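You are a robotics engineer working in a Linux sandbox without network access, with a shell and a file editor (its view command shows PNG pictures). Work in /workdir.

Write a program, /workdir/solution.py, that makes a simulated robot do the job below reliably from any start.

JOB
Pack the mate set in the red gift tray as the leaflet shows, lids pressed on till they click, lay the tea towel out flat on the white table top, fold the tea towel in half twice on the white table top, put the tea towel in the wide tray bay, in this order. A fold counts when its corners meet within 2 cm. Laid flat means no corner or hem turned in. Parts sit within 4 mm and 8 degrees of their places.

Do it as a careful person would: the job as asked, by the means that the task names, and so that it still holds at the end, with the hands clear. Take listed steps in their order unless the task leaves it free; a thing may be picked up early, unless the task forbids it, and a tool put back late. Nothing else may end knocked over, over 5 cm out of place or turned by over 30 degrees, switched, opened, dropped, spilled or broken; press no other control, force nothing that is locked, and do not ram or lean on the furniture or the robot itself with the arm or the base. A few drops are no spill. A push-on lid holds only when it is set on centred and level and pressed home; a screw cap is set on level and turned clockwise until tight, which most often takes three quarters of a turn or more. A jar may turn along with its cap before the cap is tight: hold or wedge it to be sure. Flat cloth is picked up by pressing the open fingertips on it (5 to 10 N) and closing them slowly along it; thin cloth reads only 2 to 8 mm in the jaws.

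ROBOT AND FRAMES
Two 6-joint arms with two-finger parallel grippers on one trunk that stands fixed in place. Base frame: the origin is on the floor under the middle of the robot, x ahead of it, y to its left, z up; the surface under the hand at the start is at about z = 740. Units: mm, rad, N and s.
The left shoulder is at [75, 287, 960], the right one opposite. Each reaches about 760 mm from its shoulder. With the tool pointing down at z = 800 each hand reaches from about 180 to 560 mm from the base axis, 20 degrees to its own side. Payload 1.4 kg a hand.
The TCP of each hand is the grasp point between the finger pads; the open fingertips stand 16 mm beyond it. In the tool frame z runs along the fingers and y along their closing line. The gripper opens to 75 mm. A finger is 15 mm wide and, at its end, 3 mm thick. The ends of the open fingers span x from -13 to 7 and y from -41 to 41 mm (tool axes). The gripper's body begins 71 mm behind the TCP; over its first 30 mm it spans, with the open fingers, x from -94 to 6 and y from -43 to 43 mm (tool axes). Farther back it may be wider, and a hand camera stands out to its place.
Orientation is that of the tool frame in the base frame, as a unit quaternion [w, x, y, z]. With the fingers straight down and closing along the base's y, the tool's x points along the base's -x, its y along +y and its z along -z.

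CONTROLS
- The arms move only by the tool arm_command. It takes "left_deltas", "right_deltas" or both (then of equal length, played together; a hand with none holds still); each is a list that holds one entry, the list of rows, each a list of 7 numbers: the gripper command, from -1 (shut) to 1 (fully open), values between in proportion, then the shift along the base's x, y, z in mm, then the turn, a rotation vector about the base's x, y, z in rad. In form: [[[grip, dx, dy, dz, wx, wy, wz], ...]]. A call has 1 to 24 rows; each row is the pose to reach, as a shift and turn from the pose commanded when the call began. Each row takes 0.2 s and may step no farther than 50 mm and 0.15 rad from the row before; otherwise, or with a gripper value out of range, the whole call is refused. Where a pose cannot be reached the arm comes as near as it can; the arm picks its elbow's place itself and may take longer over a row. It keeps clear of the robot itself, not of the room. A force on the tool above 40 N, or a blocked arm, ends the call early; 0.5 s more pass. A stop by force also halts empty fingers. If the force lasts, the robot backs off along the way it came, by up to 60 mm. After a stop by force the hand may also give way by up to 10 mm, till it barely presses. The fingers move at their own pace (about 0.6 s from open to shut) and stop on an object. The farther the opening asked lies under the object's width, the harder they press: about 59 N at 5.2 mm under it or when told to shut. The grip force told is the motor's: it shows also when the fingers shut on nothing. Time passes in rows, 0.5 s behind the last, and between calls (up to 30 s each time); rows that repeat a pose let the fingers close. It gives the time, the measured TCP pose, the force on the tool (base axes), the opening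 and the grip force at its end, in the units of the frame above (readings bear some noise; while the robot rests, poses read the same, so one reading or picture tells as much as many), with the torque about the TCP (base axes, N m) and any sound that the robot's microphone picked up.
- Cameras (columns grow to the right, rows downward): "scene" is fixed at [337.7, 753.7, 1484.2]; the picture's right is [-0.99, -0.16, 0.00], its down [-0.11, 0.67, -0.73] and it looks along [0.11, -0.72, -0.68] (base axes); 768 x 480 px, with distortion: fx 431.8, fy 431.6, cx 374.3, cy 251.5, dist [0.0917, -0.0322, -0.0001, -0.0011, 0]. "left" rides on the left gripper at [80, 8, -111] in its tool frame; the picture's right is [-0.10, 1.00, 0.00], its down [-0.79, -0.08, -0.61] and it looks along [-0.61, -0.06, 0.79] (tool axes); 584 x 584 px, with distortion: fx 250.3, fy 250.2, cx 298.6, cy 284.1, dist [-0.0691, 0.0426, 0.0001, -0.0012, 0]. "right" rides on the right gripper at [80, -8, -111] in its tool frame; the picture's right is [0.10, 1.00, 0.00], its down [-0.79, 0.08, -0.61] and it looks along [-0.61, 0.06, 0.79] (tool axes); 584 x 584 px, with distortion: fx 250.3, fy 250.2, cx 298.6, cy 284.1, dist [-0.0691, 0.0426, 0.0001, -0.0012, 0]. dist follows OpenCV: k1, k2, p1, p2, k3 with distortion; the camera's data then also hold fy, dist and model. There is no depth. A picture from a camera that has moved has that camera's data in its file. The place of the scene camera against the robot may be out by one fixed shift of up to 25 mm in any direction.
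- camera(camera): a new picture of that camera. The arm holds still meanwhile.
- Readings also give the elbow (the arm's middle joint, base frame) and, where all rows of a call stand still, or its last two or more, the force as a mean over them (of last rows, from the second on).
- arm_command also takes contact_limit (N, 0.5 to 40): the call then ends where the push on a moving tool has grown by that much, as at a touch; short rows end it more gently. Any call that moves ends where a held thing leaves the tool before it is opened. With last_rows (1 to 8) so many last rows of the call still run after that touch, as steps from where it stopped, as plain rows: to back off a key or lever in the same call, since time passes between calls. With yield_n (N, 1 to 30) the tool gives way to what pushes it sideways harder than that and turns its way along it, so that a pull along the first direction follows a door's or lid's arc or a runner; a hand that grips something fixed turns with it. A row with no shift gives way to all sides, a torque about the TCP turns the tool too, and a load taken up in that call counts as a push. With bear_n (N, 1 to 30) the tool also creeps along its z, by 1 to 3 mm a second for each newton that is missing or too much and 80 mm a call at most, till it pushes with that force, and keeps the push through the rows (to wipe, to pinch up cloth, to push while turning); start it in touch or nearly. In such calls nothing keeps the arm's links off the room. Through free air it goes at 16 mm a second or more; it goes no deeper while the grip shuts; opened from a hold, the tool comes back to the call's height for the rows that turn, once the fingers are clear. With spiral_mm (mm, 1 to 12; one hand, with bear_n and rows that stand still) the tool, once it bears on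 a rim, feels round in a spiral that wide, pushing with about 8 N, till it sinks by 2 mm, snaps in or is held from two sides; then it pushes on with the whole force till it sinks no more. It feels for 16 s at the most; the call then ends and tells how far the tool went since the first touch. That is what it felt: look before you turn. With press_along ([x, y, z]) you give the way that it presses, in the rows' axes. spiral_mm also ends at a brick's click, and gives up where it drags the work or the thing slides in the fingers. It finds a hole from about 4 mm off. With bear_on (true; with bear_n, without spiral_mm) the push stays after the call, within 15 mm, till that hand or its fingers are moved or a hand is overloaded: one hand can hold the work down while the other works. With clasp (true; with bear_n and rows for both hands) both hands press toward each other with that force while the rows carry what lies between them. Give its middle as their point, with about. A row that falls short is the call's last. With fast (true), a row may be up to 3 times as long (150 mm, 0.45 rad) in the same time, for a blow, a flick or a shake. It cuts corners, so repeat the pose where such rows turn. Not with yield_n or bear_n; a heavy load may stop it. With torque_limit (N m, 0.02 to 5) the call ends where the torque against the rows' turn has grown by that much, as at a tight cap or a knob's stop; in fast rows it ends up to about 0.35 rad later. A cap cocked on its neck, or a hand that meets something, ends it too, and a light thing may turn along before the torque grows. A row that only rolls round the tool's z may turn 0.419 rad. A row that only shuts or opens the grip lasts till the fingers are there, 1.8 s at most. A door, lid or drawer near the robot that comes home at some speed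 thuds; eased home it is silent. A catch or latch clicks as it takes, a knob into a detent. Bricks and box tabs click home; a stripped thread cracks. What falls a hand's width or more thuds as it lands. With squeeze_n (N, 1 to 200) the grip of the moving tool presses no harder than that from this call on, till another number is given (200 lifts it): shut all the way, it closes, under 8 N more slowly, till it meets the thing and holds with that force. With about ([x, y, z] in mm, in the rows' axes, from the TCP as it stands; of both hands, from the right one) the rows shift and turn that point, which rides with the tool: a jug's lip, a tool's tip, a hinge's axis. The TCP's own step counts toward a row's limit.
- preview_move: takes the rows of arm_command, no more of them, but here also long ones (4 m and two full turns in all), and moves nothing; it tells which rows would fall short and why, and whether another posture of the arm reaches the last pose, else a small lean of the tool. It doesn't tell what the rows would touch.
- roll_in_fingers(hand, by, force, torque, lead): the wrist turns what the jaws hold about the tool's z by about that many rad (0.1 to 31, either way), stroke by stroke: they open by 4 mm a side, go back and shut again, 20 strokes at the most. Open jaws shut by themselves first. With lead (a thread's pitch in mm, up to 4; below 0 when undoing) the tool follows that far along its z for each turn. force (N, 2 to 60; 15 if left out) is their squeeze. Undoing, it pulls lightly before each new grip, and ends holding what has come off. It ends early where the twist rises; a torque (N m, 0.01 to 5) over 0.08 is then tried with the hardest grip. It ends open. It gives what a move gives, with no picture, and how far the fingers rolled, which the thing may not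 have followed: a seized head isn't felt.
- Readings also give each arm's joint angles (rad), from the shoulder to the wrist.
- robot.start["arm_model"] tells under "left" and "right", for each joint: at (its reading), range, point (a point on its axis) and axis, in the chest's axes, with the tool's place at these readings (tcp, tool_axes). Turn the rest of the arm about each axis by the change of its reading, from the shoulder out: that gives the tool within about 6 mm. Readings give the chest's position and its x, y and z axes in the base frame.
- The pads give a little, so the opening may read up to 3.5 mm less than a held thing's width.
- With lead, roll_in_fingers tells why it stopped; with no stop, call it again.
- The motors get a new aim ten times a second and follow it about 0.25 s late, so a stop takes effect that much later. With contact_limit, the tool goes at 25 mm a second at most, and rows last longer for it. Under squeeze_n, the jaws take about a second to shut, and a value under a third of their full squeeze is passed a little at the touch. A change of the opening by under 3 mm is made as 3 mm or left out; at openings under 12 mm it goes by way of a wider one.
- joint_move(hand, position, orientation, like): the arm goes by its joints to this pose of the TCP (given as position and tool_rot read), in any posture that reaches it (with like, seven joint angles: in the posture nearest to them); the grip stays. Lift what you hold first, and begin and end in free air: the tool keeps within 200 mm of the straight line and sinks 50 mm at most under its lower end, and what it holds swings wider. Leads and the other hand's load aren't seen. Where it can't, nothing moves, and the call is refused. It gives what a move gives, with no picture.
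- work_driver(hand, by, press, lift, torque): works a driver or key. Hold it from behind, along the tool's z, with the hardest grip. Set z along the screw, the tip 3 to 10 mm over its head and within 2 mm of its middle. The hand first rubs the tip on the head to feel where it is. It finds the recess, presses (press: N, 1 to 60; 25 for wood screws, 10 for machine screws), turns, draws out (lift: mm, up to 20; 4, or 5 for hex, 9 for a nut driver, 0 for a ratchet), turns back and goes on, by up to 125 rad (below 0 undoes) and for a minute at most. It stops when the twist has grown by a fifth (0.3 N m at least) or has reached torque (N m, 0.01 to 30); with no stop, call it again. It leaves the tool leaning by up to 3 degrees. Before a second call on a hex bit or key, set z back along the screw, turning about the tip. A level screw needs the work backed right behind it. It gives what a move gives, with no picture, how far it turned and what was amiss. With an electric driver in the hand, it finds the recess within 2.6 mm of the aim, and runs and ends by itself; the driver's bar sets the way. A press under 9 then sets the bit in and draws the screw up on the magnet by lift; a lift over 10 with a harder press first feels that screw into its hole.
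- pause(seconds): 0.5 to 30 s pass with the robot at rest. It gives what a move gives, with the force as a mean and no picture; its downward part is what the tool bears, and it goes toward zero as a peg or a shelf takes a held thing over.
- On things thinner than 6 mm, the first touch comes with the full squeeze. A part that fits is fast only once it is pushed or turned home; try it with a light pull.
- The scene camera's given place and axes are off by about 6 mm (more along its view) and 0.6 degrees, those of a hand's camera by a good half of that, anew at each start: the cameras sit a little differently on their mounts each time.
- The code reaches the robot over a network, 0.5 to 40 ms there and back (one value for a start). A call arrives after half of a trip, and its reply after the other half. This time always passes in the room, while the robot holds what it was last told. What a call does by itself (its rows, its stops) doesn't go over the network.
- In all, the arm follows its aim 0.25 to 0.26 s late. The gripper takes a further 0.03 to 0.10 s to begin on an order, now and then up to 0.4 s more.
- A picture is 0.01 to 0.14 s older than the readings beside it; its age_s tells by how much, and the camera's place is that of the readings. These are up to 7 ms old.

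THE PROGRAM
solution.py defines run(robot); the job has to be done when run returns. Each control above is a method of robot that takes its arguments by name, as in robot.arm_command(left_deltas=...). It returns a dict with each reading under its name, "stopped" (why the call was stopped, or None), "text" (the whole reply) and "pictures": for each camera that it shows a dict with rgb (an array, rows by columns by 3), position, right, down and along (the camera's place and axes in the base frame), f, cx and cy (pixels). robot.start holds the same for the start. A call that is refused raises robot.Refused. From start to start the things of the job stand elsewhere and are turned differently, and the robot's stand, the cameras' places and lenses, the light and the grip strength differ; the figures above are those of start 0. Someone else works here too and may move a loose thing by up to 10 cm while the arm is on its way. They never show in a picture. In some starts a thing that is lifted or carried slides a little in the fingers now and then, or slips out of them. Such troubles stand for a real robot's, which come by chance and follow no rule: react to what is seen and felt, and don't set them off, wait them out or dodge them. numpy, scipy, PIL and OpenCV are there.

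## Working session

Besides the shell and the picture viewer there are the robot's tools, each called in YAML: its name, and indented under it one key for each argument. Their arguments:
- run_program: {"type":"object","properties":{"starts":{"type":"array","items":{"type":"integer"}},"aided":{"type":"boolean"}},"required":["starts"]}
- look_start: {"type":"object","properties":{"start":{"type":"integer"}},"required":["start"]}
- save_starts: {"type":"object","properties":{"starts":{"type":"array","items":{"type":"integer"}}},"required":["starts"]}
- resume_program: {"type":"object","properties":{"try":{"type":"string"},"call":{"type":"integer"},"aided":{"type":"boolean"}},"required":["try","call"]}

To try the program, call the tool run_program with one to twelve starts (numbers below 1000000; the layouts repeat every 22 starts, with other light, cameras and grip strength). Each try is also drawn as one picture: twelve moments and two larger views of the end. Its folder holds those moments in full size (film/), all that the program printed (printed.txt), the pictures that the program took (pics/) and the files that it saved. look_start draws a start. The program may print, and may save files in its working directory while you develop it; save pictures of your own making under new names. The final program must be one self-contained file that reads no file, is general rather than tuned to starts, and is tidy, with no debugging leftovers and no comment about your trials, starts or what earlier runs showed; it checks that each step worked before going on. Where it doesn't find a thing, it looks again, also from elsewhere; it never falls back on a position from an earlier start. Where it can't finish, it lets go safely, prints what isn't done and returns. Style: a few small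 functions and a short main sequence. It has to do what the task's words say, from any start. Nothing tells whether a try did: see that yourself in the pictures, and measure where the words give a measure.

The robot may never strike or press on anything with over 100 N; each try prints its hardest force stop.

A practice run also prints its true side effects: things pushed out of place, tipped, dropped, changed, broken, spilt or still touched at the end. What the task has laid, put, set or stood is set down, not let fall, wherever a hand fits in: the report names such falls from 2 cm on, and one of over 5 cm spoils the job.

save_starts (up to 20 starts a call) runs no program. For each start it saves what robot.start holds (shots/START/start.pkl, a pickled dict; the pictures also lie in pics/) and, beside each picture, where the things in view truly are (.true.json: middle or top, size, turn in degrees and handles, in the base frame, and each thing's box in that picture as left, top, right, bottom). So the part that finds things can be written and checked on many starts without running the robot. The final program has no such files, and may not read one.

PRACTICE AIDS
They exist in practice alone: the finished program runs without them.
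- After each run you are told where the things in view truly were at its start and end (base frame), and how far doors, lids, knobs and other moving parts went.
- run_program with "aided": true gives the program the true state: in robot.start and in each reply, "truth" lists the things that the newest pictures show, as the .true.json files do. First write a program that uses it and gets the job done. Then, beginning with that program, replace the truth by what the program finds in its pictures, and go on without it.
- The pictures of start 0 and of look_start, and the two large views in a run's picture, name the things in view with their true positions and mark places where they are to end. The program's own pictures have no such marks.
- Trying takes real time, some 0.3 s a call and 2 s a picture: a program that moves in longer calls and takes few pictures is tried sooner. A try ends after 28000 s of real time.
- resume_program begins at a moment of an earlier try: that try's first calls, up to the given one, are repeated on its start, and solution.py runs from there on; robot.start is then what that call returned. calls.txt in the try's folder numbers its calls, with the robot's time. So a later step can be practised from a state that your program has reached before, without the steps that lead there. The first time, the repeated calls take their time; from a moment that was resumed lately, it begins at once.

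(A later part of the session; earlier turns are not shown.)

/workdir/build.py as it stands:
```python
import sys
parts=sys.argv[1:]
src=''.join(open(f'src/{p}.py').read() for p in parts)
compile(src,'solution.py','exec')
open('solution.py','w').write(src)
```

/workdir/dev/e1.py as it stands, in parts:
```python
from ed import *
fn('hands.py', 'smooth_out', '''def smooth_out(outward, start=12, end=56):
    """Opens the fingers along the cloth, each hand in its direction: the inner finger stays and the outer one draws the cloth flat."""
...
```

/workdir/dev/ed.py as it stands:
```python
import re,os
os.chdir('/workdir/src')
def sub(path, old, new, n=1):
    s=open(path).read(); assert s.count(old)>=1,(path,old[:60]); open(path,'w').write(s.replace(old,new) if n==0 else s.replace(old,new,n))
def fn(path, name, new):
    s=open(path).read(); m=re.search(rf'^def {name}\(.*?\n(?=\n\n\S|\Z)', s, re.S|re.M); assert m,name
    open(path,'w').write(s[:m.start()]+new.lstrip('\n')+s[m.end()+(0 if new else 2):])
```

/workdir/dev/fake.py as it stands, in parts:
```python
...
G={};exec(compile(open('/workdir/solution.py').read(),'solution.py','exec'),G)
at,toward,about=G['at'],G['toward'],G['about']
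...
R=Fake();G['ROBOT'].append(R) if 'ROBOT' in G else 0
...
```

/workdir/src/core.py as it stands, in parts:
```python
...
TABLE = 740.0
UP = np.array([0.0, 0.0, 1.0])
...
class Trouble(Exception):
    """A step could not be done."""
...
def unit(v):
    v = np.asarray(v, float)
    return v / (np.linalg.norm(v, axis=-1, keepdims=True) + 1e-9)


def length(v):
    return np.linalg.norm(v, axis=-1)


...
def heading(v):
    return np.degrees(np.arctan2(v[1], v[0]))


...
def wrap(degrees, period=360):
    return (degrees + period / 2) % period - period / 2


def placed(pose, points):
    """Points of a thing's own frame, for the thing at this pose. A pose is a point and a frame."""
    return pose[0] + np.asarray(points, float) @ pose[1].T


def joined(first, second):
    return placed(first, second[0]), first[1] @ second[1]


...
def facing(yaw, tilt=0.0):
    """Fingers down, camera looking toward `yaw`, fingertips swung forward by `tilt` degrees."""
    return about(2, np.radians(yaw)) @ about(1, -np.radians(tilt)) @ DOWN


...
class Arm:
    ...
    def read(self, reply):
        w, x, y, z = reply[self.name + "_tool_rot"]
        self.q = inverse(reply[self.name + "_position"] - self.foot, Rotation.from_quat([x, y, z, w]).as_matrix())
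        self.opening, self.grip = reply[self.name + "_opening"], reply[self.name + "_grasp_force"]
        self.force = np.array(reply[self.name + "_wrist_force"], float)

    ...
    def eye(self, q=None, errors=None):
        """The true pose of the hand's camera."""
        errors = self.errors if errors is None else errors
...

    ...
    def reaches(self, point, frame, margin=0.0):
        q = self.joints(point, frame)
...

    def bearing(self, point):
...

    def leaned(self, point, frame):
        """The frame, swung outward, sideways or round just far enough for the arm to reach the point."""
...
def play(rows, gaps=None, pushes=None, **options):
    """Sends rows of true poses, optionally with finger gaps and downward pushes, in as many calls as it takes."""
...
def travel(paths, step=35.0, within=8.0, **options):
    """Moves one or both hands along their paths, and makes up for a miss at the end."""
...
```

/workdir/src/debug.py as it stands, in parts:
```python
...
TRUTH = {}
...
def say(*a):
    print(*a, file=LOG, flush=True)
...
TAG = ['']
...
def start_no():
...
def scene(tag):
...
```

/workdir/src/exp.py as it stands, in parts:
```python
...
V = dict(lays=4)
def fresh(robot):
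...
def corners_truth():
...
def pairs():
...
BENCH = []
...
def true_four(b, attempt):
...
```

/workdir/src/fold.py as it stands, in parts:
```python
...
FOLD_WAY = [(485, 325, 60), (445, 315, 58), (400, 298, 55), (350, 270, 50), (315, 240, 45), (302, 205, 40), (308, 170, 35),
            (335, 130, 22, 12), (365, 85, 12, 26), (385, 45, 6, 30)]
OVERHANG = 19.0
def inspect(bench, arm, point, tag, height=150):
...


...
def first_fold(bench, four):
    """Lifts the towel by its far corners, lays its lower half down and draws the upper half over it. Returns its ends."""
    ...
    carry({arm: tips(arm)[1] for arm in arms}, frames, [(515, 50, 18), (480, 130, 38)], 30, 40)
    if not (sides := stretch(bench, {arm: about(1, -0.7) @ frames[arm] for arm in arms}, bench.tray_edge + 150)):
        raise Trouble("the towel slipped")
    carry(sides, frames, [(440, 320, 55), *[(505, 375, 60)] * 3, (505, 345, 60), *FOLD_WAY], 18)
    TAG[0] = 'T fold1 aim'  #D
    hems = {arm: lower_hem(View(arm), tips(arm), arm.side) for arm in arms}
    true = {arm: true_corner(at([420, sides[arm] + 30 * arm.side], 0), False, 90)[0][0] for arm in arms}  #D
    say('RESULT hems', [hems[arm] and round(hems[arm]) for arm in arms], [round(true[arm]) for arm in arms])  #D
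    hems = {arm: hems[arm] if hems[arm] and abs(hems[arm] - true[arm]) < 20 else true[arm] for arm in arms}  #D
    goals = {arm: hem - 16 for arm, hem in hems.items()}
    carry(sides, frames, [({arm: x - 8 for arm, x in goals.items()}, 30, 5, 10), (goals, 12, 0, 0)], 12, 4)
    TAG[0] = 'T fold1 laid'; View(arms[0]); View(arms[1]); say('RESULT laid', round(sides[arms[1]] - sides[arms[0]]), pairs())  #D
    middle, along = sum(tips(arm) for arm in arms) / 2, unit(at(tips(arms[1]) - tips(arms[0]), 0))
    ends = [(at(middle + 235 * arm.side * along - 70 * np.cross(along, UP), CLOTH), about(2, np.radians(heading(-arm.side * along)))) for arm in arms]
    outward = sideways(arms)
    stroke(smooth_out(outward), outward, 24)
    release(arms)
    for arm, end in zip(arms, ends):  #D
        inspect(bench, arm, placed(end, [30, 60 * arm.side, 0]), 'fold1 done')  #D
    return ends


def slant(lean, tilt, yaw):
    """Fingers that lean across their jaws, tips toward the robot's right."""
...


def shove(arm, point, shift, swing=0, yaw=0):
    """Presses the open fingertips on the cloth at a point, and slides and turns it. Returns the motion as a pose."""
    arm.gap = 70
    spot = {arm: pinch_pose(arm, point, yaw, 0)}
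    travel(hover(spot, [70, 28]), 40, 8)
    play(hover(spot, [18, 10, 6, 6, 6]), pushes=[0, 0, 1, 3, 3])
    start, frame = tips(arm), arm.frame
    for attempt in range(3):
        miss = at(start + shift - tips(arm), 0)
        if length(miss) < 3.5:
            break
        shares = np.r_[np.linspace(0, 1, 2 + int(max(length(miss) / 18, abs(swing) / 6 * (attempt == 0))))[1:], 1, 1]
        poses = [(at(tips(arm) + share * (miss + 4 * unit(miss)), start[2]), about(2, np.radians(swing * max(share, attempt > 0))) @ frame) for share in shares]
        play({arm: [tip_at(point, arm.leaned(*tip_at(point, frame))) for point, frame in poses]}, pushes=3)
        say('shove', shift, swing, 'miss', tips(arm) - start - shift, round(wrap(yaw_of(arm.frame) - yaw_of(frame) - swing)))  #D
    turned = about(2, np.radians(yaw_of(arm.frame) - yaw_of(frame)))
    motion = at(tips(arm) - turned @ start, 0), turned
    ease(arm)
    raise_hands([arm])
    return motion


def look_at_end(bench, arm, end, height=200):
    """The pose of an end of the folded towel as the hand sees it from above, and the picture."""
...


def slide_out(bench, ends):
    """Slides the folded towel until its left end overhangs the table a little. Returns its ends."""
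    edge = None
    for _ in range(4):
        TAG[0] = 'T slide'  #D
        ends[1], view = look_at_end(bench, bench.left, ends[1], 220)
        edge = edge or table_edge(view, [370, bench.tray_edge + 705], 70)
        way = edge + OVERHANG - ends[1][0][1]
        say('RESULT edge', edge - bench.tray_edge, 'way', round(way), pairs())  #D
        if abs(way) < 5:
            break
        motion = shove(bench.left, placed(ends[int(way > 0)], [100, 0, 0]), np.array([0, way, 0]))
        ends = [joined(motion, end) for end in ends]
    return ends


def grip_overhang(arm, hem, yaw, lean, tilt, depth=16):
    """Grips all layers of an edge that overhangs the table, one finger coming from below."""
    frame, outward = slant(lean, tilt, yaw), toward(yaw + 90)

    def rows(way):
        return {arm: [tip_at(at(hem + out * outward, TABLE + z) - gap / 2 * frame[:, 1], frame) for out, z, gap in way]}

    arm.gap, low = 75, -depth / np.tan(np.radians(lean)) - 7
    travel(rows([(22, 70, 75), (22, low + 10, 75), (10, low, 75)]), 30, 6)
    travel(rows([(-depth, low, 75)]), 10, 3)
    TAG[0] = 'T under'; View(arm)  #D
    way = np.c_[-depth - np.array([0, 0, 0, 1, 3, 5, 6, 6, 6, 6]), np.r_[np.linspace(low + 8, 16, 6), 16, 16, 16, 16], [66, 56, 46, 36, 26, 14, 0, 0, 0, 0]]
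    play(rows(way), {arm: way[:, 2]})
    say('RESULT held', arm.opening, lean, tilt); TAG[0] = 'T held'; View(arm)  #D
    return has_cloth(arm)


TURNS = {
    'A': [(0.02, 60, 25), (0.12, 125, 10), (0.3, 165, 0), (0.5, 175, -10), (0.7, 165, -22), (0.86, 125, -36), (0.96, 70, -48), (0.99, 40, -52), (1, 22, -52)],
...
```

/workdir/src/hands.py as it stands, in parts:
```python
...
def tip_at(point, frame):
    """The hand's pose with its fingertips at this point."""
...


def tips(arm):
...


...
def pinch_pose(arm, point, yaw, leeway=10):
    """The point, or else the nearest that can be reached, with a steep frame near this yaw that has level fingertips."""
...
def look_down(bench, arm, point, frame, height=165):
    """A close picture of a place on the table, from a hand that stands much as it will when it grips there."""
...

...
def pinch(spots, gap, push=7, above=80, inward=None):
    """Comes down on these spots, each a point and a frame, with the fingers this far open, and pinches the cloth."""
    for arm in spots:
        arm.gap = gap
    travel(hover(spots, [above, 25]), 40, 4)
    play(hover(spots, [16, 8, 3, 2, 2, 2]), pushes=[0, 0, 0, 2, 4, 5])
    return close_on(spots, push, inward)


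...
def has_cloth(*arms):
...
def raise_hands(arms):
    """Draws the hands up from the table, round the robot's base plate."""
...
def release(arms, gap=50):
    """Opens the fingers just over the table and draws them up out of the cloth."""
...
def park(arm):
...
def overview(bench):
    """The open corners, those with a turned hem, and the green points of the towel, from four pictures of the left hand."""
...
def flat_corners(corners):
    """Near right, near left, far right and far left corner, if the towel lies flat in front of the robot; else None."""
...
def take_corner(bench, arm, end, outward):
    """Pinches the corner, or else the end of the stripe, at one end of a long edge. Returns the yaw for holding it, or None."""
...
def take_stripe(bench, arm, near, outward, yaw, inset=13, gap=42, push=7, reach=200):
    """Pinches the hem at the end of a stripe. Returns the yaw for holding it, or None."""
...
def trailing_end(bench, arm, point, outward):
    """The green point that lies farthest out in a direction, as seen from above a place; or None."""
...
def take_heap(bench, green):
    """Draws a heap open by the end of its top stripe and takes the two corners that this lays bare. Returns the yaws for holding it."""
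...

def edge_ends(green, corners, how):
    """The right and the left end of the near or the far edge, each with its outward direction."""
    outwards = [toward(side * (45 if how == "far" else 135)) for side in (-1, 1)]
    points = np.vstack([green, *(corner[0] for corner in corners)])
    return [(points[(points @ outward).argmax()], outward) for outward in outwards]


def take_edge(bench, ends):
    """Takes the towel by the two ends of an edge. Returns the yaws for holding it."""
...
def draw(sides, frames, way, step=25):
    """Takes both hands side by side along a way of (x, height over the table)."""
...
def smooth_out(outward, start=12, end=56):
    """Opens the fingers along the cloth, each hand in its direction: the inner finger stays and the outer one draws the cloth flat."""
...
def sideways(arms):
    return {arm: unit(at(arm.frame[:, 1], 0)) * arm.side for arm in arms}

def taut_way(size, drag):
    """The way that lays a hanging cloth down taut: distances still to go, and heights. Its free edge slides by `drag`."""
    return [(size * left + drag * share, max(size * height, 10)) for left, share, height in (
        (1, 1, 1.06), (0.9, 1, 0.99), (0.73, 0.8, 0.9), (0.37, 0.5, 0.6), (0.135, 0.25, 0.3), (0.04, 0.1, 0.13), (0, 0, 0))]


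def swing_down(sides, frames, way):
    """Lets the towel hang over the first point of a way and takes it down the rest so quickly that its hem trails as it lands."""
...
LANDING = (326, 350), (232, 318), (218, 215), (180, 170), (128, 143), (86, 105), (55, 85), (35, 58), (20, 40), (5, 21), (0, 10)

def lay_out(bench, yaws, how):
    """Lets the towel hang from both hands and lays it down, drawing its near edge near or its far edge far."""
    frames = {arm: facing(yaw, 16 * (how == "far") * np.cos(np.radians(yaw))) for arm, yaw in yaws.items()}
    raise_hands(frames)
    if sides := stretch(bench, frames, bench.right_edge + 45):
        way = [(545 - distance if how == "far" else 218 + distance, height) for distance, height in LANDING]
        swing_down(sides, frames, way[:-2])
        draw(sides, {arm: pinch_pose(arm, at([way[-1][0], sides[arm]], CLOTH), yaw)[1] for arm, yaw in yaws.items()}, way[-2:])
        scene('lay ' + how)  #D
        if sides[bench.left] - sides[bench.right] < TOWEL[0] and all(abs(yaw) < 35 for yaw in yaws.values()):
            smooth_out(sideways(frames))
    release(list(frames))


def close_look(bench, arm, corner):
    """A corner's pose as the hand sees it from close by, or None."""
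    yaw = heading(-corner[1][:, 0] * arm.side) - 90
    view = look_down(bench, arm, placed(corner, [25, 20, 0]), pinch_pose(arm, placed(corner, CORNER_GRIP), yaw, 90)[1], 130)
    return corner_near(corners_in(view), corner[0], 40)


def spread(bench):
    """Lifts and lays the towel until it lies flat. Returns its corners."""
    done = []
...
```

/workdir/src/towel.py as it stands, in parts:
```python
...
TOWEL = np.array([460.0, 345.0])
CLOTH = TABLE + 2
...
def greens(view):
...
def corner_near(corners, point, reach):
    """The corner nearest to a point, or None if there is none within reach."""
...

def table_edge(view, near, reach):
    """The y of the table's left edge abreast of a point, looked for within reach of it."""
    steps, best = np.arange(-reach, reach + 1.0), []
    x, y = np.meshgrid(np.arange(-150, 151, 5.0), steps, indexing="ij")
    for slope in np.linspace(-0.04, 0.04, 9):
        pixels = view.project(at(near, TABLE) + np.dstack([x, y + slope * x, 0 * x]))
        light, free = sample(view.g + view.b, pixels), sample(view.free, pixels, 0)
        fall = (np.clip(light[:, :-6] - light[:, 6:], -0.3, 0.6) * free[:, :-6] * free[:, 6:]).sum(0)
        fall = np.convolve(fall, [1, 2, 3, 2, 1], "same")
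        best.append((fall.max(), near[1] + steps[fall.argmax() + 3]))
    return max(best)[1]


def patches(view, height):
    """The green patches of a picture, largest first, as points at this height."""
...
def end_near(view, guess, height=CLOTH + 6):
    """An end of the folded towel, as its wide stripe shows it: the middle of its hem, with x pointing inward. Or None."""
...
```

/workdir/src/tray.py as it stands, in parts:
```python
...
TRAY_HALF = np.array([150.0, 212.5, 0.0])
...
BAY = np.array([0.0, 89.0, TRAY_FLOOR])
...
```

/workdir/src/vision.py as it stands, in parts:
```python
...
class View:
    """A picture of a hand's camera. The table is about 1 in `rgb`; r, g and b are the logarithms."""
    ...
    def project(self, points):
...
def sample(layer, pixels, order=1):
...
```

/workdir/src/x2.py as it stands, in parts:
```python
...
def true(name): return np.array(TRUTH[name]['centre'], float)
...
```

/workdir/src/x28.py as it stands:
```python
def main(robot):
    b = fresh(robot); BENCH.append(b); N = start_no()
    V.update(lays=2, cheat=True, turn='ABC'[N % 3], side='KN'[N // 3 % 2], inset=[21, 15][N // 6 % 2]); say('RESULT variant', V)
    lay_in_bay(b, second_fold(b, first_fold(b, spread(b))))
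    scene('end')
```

```bash
cd /workdir/dev; cat q4.out; cp ../src/hands.py ../src/hands_v7.py; cp ../src/fold.py ../src/fold_v7.py; cat > e4.py <<'E'
from ed import *
sub('hands.py','''def edge_ends(''','''HANG_WAY = (0, 480), (0, 600), (0, 600), (0, 600), (30, 520), (80, 430), (170, 340), (310, 260), (430, 200)


def hand_over(bench, holder, taker):
    """Lets the towel hang free from one hand and draws it down to that hand's side. The other pinches the corner that hung lowest."""
    y, outward = bench.tray_edge + 210 - 120 * holder.side, toward(90 * taker.side)
    park(taker)
    raise_hands([holder])
    points = [at(tips(holder), TABLE + 380), *(np.array([320, y + holder.side * out, TABLE + z]) for out, z in HANG_WAY)]
    poses = [tip_at(point, facing(holder.bearing(point), (point[2] - TABLE) / 6)) for point in points]
    travel({holder: [(point, holder.leaned(point, frame)) for point, frame in poses[:4]]}, 30, 40); scene('high')  #D
    travel({holder: [(point, holder.leaned(point, frame)) for point, frame in poses[4:]]}, 30, 40); scene('drawn')  #D
    end = trailing_end(bench, taker, [320, y + 60 * holder.side, 0], outward) if has_cloth(holder) else None
    return None if end is None else take_stripe(bench, taker, end, outward, 0, reach=80)


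def take_diagonal(bench, corners, green):
    """Takes the towel, however it lies, by two opposite corners. Returns the yaws for holding it."""
    left, right, yaw = bench.left, bench.right, None
    within = [corner for corner in corners if length(corner[0] - right.foot) < 600 and corner[0][1] > bench.tray_edge + 30]
    if green[:, 1].max() < bench.tray_edge + 70:
        point = green[length(green - placed(bench.tray, BAY)).argmin()]
        yaw = 0 if pinch({right: pinch_pose(right, point, 0)}, 50, 10, 110) else None
    elif within:
        yaw = take_corner(bench, right, within[0][0], -within[0][1][:, 0])
    elif take_stripe(bench, left, green[green[:, 1].argmax()], toward(90), 0, reach=120) is not None:
        yaw = hand_over(bench, left, right)
        release([left])
    return {right: yaw, left: None if yaw is None or hand_over(bench, right, left) is None else 0}


def edge_ends(''')
fn('hands.py','taut_way','')
fn('hands.py','close_look','')
fn('hands.py','lay_out','''
def lay_out(bench, yaws, how):
    """Lets the towel hang from both hands and lays it down, drawing its near edge near or its far edge far. Returns the hands' span."""
    frames = {arm: facing(yaw, 16 * (how == "far") * np.cos(np.radians(yaw))) for arm, yaw in yaws.items()}
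    raise_hands(frames)
    if not (sides := stretch(bench, frames, bench.right_edge + 45)):
        return 0
    span = sides[bench.left] - sides[bench.right]
    way = [(545 - distance if how == "far" else 218 + distance, height * (1 if span < TOWEL[0] else 0.8)) for distance, height in LANDING]
    swing_down(sides, frames, way[:-2])
    draw(sides, {arm: pinch_pose(arm, at([way[-1][0], sides[arm]], CLOTH), yaw)[1] for arm, yaw in yaws.items()}, way[-2:])
    say('RESULT lay', how, round(span)); scene('lay ' + how)  #D
    if span < TOWEL[0] and all(abs(yaw) < 35 for yaw in yaws.values()):
        smooth_out(sideways(frames))
    return span


def take_free_corner(bench):
    """The towel lies doubled along its diagonal. The left hand changes over to the right hand's neighbour along the long edge."""
    release([bench.left])
    end = trailing_end(bench, bench.left, [430, tips(bench.right)[1] + 340, 0], toward(15))
    return None if end is None else take_corner(bench, bench.left, end, toward(15))
''')
fn('hands.py','spread','''
def spread(bench, heap):
    """Lifts and lays the towel until it lies flat. Returns its corners."""
    done = []
    for attempt in range(V['lays'] + 1):
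        TAG[0] = 'T overview'  #D
        corners, turned, green = overview(bench)
        if len(green) < 30:
            raise Trouble("the towel is not to be seen")
        say('STATE', attempt, corners_truth(), done)  #D
        if four := flat_corners(corners) or V.get('cheat') and true_four(bench, attempt):
            say('FLAT', attempt, bool(flat_corners(corners)))  #D
            return four
        if attempt == V['lays']: break  #D
        park(bench.left)
        TAG[0] = 'T end'  #D

        def promise(how):
            (right, _), (left, _) = edge_ends(green, corners, how)
            marks = [2 if corner_near(corners, end, 45) else 0 if corner_near(turned, end, 60) else 1 for end in (right, left)]
            return min(marks) - 1.2 * (done[-1:] == [how]) - done[-2:].count(how) / 2 - 9 * (left[1] - right[1] < 330)

        how = max(("far", "near"), key=promise)
        say('RESULT plan', how, promise(how), heap)  #D
        if promise(how) > -5 and (len(corners) > 1 or len(done) % 4 < 3):
            yaws = take_edge(bench, edge_ends(green, corners, how))
        else:
            how, yaws = "near", take_heap(bench, green) if heap and not done else take_diagonal(bench, corners, green)
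        done.append(how)
        if None not in yaws.values() and lay_out(bench, yaws, how) > TOWEL[0] and how == "near":
            yaws[bench.left] = take_free_corner(bench)
            if None not in yaws.values():
                lay_out(bench, yaws, how)
        release([bench.right, bench.left])
    raise Trouble("the towel does not lie flat")
''')
sub('hands.py','''    return {arm: unit(at(arm.frame[:, 1], 0)) * arm.side for arm in arms}
''','''    return {arm: unit(at(arm.frame[:, 1], 0)) * arm.side for arm in arms}

''')
# ---- folds
sub('fold.py','''    hems = {arm: hems[arm] if hems[arm] and abs(hems[arm] - true[arm]) < 20 else true[arm] for arm in arms}  #D
    goals = {arm: hem - 16 for arm, hem in hems.items()}''','''    goals = {arm: (hem or FOLD_WAY[0][0] - 35) - 16 for arm, hem in hems.items()}''')
sub('fold.py','''    for arm, end in zip(arms, ends):  #D
        inspect(bench, arm, placed(end, [30, 60 * arm.side, 0]), 'fold1 done')  #D
''','''    say('RESULT fold1 done', pairs())  #D
''')
sub('fold.py','''def shove(arm, point, shift, swing=0, yaw=0):''','''def shove(arm, point, shift, swing=0, yaw=0, gap=70):''')
sub('fold.py','''    arm.gap = 70
    spot''','''    arm.gap = gap
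    spot''')
sub('fold.py','(miss + 4 * unit(miss))','(miss + (4 + 3 * attempt) * unit(miss))')
fn('fold.py','slide_out','''
def slide_out(bench, ends):
    """Slides the folded towel until its left end overhangs the table a little. Returns its ends."""
    for attempt in range(4):
        TAG[0] = 'T slide'  #D
        ends[1], view = look_at_end(bench, bench.left, ends[1], 220)
        bench.table_edge = bench.table_edge if attempt else table_edge(view, ends[1][0] + [0, 130, 0], 170)
        way = bench.table_edge + OVERHANG - ends[1][0][1]
        say('RESULT edge', bench.table_edge - bench.tray_edge, 'way', round(way), pairs())  #D
        if abs(way) < 5:
            break
        motion = shove(bench.left, placed(ends[int(way > 0)], [100, 0, 0]), np.array([0, way, 0]))
        ends = [joined(motion, end) for end in ends]
    return ends
''')
sub('fold.py','def grip_overhang(arm, hem, yaw, lean, tilt, depth=16):','def grip_overhang(arm, hem, yaw, depth, lean=35):')
sub('fold.py','''    frame, outward = slant(lean, tilt, yaw), toward(yaw + 90)
''','''    tilt = next((tilt for tilt in range(4, 40, 3) if arm.reaches(*tip_at(at(hem + [0, -10, 0], TABLE + 40), slant(lean, tilt, yaw)), 0.03)), 40)
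    frame, outward = slant(lean, tilt, yaw), toward(yaw + 90)
''')
sub('fold.py','-depth / np.tan(np.radians(lean)) - 7','-depth / np.tan(np.radians(lean)) - 0.45 * depth')
sub('fold.py','''View(arm)  #D
    return has_cloth(arm)''','''View(arm)  #D
    if not has_cloth(arm):
        raise Trouble("the towel's overhanging edge could not be gripped")
    return tilt''')
s=open('fold.py').read();s=s[:s.index('TURNS = {')]
s+='''TURN_WAY = [(0.06, 55, 15), (0.2, 110, 0), (0.36, 165, -5), (0.5, 190, -10), (0.64, 165, -15), (0.8, 110, -25), (0.92, 62, -42),
            (0.98, 34, -52), (1, 22, -52)]


def second_fold(bench, ends):
    """Takes the left end of the folded towel where it overhangs the table, and turns it over onto the right end. Returns that end."""
    arm, aside = bench.left, V['aside']
    park(bench.right)
    ends = slide_out(bench, ends)
    TAG[0] = 'T aim'  #D
    ends[0], _ = look_at_end(bench, arm, ends[0])
    ends[0], _ = look_at_end(bench, arm, ends[0])
    yaws = heading(ends[0][1][:, 0]) - 90, heading(ends[1][1][:, 0]) + 90
    tilt = grip_overhang(arm, placed(ends[1], [0, aside, 0]), yaws[1], 16)
    start, goal = tips(arm), placed(ends[0], [12, -aside, 0])
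    way = [tip_at(at(start + share * (goal - start), TABLE + z), slant(lean, tilt, yaws[1] + share * (yaws[0] - yaws[1]))) for share, z, lean in TURN_WAY]
    travel({arm: way[:7]}, 20, 30)
    TAG[0] = 'T arc low'; View(arm); say('RESULT low', pairs())  #D
    travel({arm: way[7:]}, 12, 4)
    TAG[0] = 'T arc laid'; View(arm); say('RESULT laid2', pairs())  #D
    draw_out(arm, -ends[0][1][:, 0])
    TAG[0] = 'T fold2 done'  #D
    look_at_end(bench, arm, ends[0]); say('RESULT fold2 done', pairs(), TRUTH['tea towel']['top_z'])  #D
    return ends[0]


def draw_out(arm, outward):
    """Opens a hand that leans on an edge of the towel, and draws its lower finger out from under it."""
    point, upper = tips(arm), arm.frame[:, 1] * np.sign(arm.frame[2, 1])
    way = [(13, 0, 0), (22, 4, 0), (28, 14, 0), (28, 26, 2), (28, 38, 10), (28, 46, 30)]
    play({arm: [tip_at(point + gap / 2 * upper + out * outward + z * UP, arm.frame) for gap, out, z in way]}, {arm: [gap for gap, *_ in way]})
    raise_hands([arm])


def take_packet(bench, end):
    """Turns the folded towel a quarter round, slides a long side over the table's edge and grips it there. Returns its end, from the fingertips."""
    arm, hems = bench.left, V['side'] == 'hems'
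    middle, grip = placed(end, [116, 0, 0]), np.array([100, -86, 0] if hems else [116, 86, 0])
    swing = (180 if hems else 0) - heading(end[1][:, 0])
    end = joined(shove(arm, middle, at([350, bench.table_edge - 110], CLOTH) - middle, swing, -60 if hems else 55), end)
    for _ in range(4):
        TAG[0] = 'T turned'  #D
        end, _ = look_at_end(bench, arm, end)
        way = bench.table_edge + 28 - placed(end, grip)[1]
        say('RESULT turned', round(way), pairs())  #D
        if abs(way) < 5:
            break
        end = joined(shove(arm, placed(end, [116, 0, 0]), np.array([0, way, 0])), end)
    grip_overhang(arm, placed(end, grip), wrap(heading(end[1][:, 0]), 180), 25)
    return -grip @ about(2, np.pi * hems) + [0, 28, 0], about(2, np.pi * hems)


RIM_WAY = (-200, 230, 62), (115, 220, 66), (115, 215, 66), (115, 165, 66), (100, 145, 64), (68, 120, 60), (35, 95, 56), (5, 70, 52), (-18, 50, 48)


def lay_on_rim(bench, held):
    """Carries the hanging packet to the tray and lays it down, half in the bay and half on the rim. Returns its end."""
    arm, start, yaw = bench.left, tips(bench.left), heading(bench.tray[1][:, 0])
    x = -placed(held, [116, 0, 0])[0]
    way = [(at(start - [0, back, 0], TABLE + z), slant(lean, 0, yaw)) for back, z, lean in ((5, 60, 42), (25, 150, 52), (50, 225, 60))]
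    way += [(placed(bench.tray, [x, TRAY_HALF[1] - inside, z]), slant(lean, 0, yaw)) for inside, z, lean in RIM_WAY]
    way = [tip_at(point, arm.leaned(*tip_at(point, frame))) for point, frame in way]
    travel({arm: way[:6]}, 22, 30)
    TAG[0] = 'T carried'; View(arm); scene('carried'); say('RESULT carried', pairs())  #D
    travel({arm: way[6:]}, 14, 6)
    TAG[0] = 'T on rim'; View(arm); say('RESULT on rim', pairs())  #D
    end = joined((at(tips(arm), CLOTH), bench.tray[1]), held)
    draw_out(arm, bench.tray[1][:, 1])
    park(arm)
    return end


def draw_into_bay(bench, end):
    """Slides the packet off the rim, to the middle of the bay."""
    arm, bay = bench.right, placed(bench.tray, BAY - [0, 5, 0])
    for attempt in range(3):
        TAG[0] = 'T bay look'  #D
        view = look_down(bench, arm, placed(end, [90, 0, 0]), facing(0, 5), 230)
        end = end_near(view, end, CLOTH + (10 if attempt else 22)) or end
        middle, swing = placed(end, [116, 0, 0]), wrap(heading(bench.tray[1][:, 0]) - heading(end[1][:, 0]), 180)
        say('RESULT bay', (bay - middle)[:2], round(swing), pairs(), TRUTH['tea towel']['top_z'])  #D
        if length((bay - middle)[:2]) < 16 and abs(swing) < 7:
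            say('RESULT place', (corners() + bench.d - bay).astype(int).tolist(), np.array(TRUTH['tea towel']['centre']) + bench.d - bay)  #D
            return
        point = at([middle[0], min(middle[1], max(middle[1] - 55, bay[1] + 25))], CLOTH)
        shift = at(bay + (point - middle) @ about(2, np.radians(swing)).T - point, 0)
        end = joined(shove(arm, point, shift, swing, gap=34), end)
    raise Trouble("the towel does not lie in the bay")
'''
open('fold.py','w').write(s)
fn('towel.py','table_edge','''
def table_edge(view, near, reach):
    """The y of the table's left edge abreast of a point, looked for within reach of it."""
    steps, best = np.arange(-reach, reach + 1.0), []
    x, y = np.meshgrid(np.arange(-150, 151, 5.0), steps, indexing="ij")
    plain = view.free & (1 - cv2.dilate(greens(view), np.ones((7, 7))))
    for slope in np.linspace(-0.04, 0.04, 9):
        pixels = view.project(at(near, TABLE) + np.dstack([x, y + slope * x, 0 * x]))
        light, free = sample(view.g + view.b, pixels), sample(plain, pixels, 0)
        fall = (np.clip(light[:, :-6] - light[:, 6:], -0.3, 0.6) * free[:, :-6] * free[:, 6:]).sum(0)
        fall = np.convolve(fall, [1, 2, 3, 2, 1], "same")
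        best.append((fall.max(), near[1] + steps[fall.argmax() + 3]))
    return max(best)[1]
''')
open('x29.py','w').write('''def main(robot):
    b = fresh(robot); BENCH.append(b); N = start_no()
    V.update(lays=3, cheat=True, aside=[0, 18][N % 2], side=['hems', 'crease'][N // 2 % 2], heap=N % 3 > 0); say('RESULT variant', V)
    end = second_fold(b, first_fold(b, spread(b, V['heap'])))
    draw_into_bay(b, lay_on_rim(b, take_packet(b, end)))
    scene('end')
''')
E
python3 e4.py; cd ..; python3 build.py core vision tray towel hands fold debug exp x29; cd dev; cat > dry8.py <<'E'
from fake import *
G['BENCH'].append(b)
for te,side,tx in ((-178,'hems',360),(-78,'crease',310)):
    b.tray_edge=te;b.right_edge=max(te+50,-70);b.tray=np.array([tx,te-212,740.]),np.eye(3)
    G['V'].update(lays=2,cheat=True,side=side,aside=18);G['TAG'][0]='T'
    R.towel=(at([208,b.right_edge+10],742),about(2,np.pi/2)@about(0,np.pi));R.size=(460,345)
    four=G['spread'](b,False);print([f[0] for f in four],R.t)
    c,t,g=G['overview'](b)
    y=G['take_diagonal'](b,[],g);print(y.values(),R.t);print(G['lay_out'](b,{b.left:0,b.right:0},'near'),G['take_free_corner'](b),R.t);G['release']([b.left,b.right])
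    old=G['stretch']
    def stretch(*a):
        r=old(*a);y=r[b.right];R.towel=(at([430,y-29],742),about(2,np.pi/2));R.size=(460,172)
        return {b.right:y,b.left:y+402}
    G['stretch']=stretch;G['table_edge']=lambda *a:te+705
    t=G['first_fold'](b,four);print([f[0] for f in t],R.t);G['stretch']=old
    o=G['shove']
    def shove(*a,**k):
        m=o(*a,**k);R.towel=G['joined'](m,R.towel);return m
    G['shove']=shove
    c=G['second_fold'](b,t);print(c[0],R.t);R.size=(230,172)
    h=G['take_packet'](b,c);print(h[0]);e=G['lay_on_rim'](b,h);print(e[0],R.t)
    R.towel=G['joined'](e,(np.array([0,-86,0.]),np.eye(3)))
    G['draw_into_bay'](b,e);G['shove']=o
E
timeout 280 python3 dry8.py; grep -E 'RESULT (bay|turned|plan)' /tmp/log.txt | cut -c1-100; cat q4.out
```

```text
[array([208.2, -60. , 742. ]), array([207.8, 399.7, 742. ]), array([552.8, -60.2, 742. ]), array([553.8, 399.9, 742. ])] 7.8999999999999995
dict_values([-0.406188002295238, 0]) 102.8
666.3607722759833 -0.21480857671554077 133.7
[array([350.6, -59.9, 742. ]), array([340.7, 410. , 742. ])] 214.5000000000002
[349.5  76.7 742. ] 294.50000000000034
[100. -58.   0.]
[ 472.4 -222.3  742. ] 357.0000000000003
[array([208.1, -18.1, 742. ]), array([208.4, 442.4, 742. ]), array([553.4, -18. , 742. ]), array([552.7, 442.1, 742. ])] 377.2000000000004
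dict_values([-20.571364463779446, 0]) 482.70000000000044
626.75275448657 -0.25014924924420257 513.0000000000006
[array([346.1,  37.5, 742. ]), array([337.2, 507.4, 742. ])] 593.5999999999997
[342.1 187.5 742. ] 636.8999999999995
[-116.  -58.    0.]
[ 192.9 -112.   742. ] 692.8999999999994
RESULT turned 47 03:[-3,344,0] 12:[-3,344,0] 32:[459,5,0] max 575
RESULT turned -2 03:[-3,344,0] 12:[-3,344,0] 32:[459,5,0] max 575
RESULT bay [ 12.7 -83.5] 0 03:[0,345,0] 12:[0,345,0] 32:[460,0,0] max 575 745
RESULT bay [-7.   2.5] 0 03:[0,344,0] 12:[0,344,0] 32:[459,0,0] max 575 745
RESULT turned 54 03:[-3,-344,0] 12:[-3,-344,0] 32:[-459,5,0] max 575
RESULT turned -3 03:[-5,-344,0] 12:[-5,-344,0] 32:[-459,6,0] max 575
RESULT bay [  2.  -93.7] 0 03:[0,-345,0] 12:[0,-345,0] 32:[-460,0,0] max 575 745
RESULT bay [-1.4  2.7] 0 03:[0,-344,0] 12:[0,-344,0] 32:[-459,0,0] max 575 745
```

```bash
cd /workdir && python3 build.py core vision tray towel hands fold debug exp x29 && wc -l solution.py src/*.py | tail -60 && cat src/x29.py && ls dev/ear.pkl; cat dev/q4.out; ps aux | grep python | head
```

```text
  1432 solution.py
   288 src/core.py
    56 src/debug.py
    29 src/exp.py
   214 src/fold.py
    74 src/fold_v2.py
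   145 src/fold_v3.py
   153 src/fold_v4.py
   152 src/fold_v5.py
   124 src/fold_v6.py
   189 src/fold_v7.py
   420 src/hands.py
   210 src/hands_old.py
   309 src/hands_v2.py
   380 src/hands_v3.py
   378 src/hands_v4.py
   370 src/hands_v5.py
   386 src/hands_v6.py
   386 src/hands_v7.py
   318 src/pack.py
   130 src/parts.py
    47 src/prim.py
    16 src/state.py
   154 src/towel.py
    89 src/towel_v2.py
   127 src/tray.py
   138 src/vision.py
    52 src/x1.py
    67 src/x10.py
    45 src/x11.py
    24 src/x12.py
    39 src/x13.py
    23 src/x14.py
    28 src/x15.py
     6 src/x16.py
     8 src/x17.py
     6 src/x18.py
     4 src/x19.py
    70 src/x2.py
     4 src/x20.py
     8 src/x21.py
    27 src/x22.py
    35 src/x23.py
    24 src/x24.py
    27 src/x25.py
    37 src/x26.py
     6 src/x27.py
     5 src/x28.py
     6 src/x29.py
    18 src/x3.py
    14 src/x4.py
    67 src/x5.py
    65 src/x6.py
    43 src/x7.py
    46 src/x8.py
    29 src/x9.py
  7547 total
def main(robot):
    b = fresh(robot); BENCH.append(b); N = start_no()
    V.update(lays=3, cheat=True, aside=[0, 18][N % 2], side=['hems', 'crease'][N // 2 % 2], heap=N % 3 > 0); say('RESULT variant', V)
    end = second_fold(b, first_fold(b, spread(b, V['heap'])))
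    draw_into_bay(b, lay_on_rim(b, take_packet(b, end)))
    scene('end')
agent    17766  0.0  0.0   7696  3212 ?        S    07:54   0:00 timeout 400 python3 q4.py
agent    17929  0.0  0.0   4320  2668 ?        S    07:57   0:00 grep pythonls: cannot access 'dev/ear.pkl': No such file or directory
```

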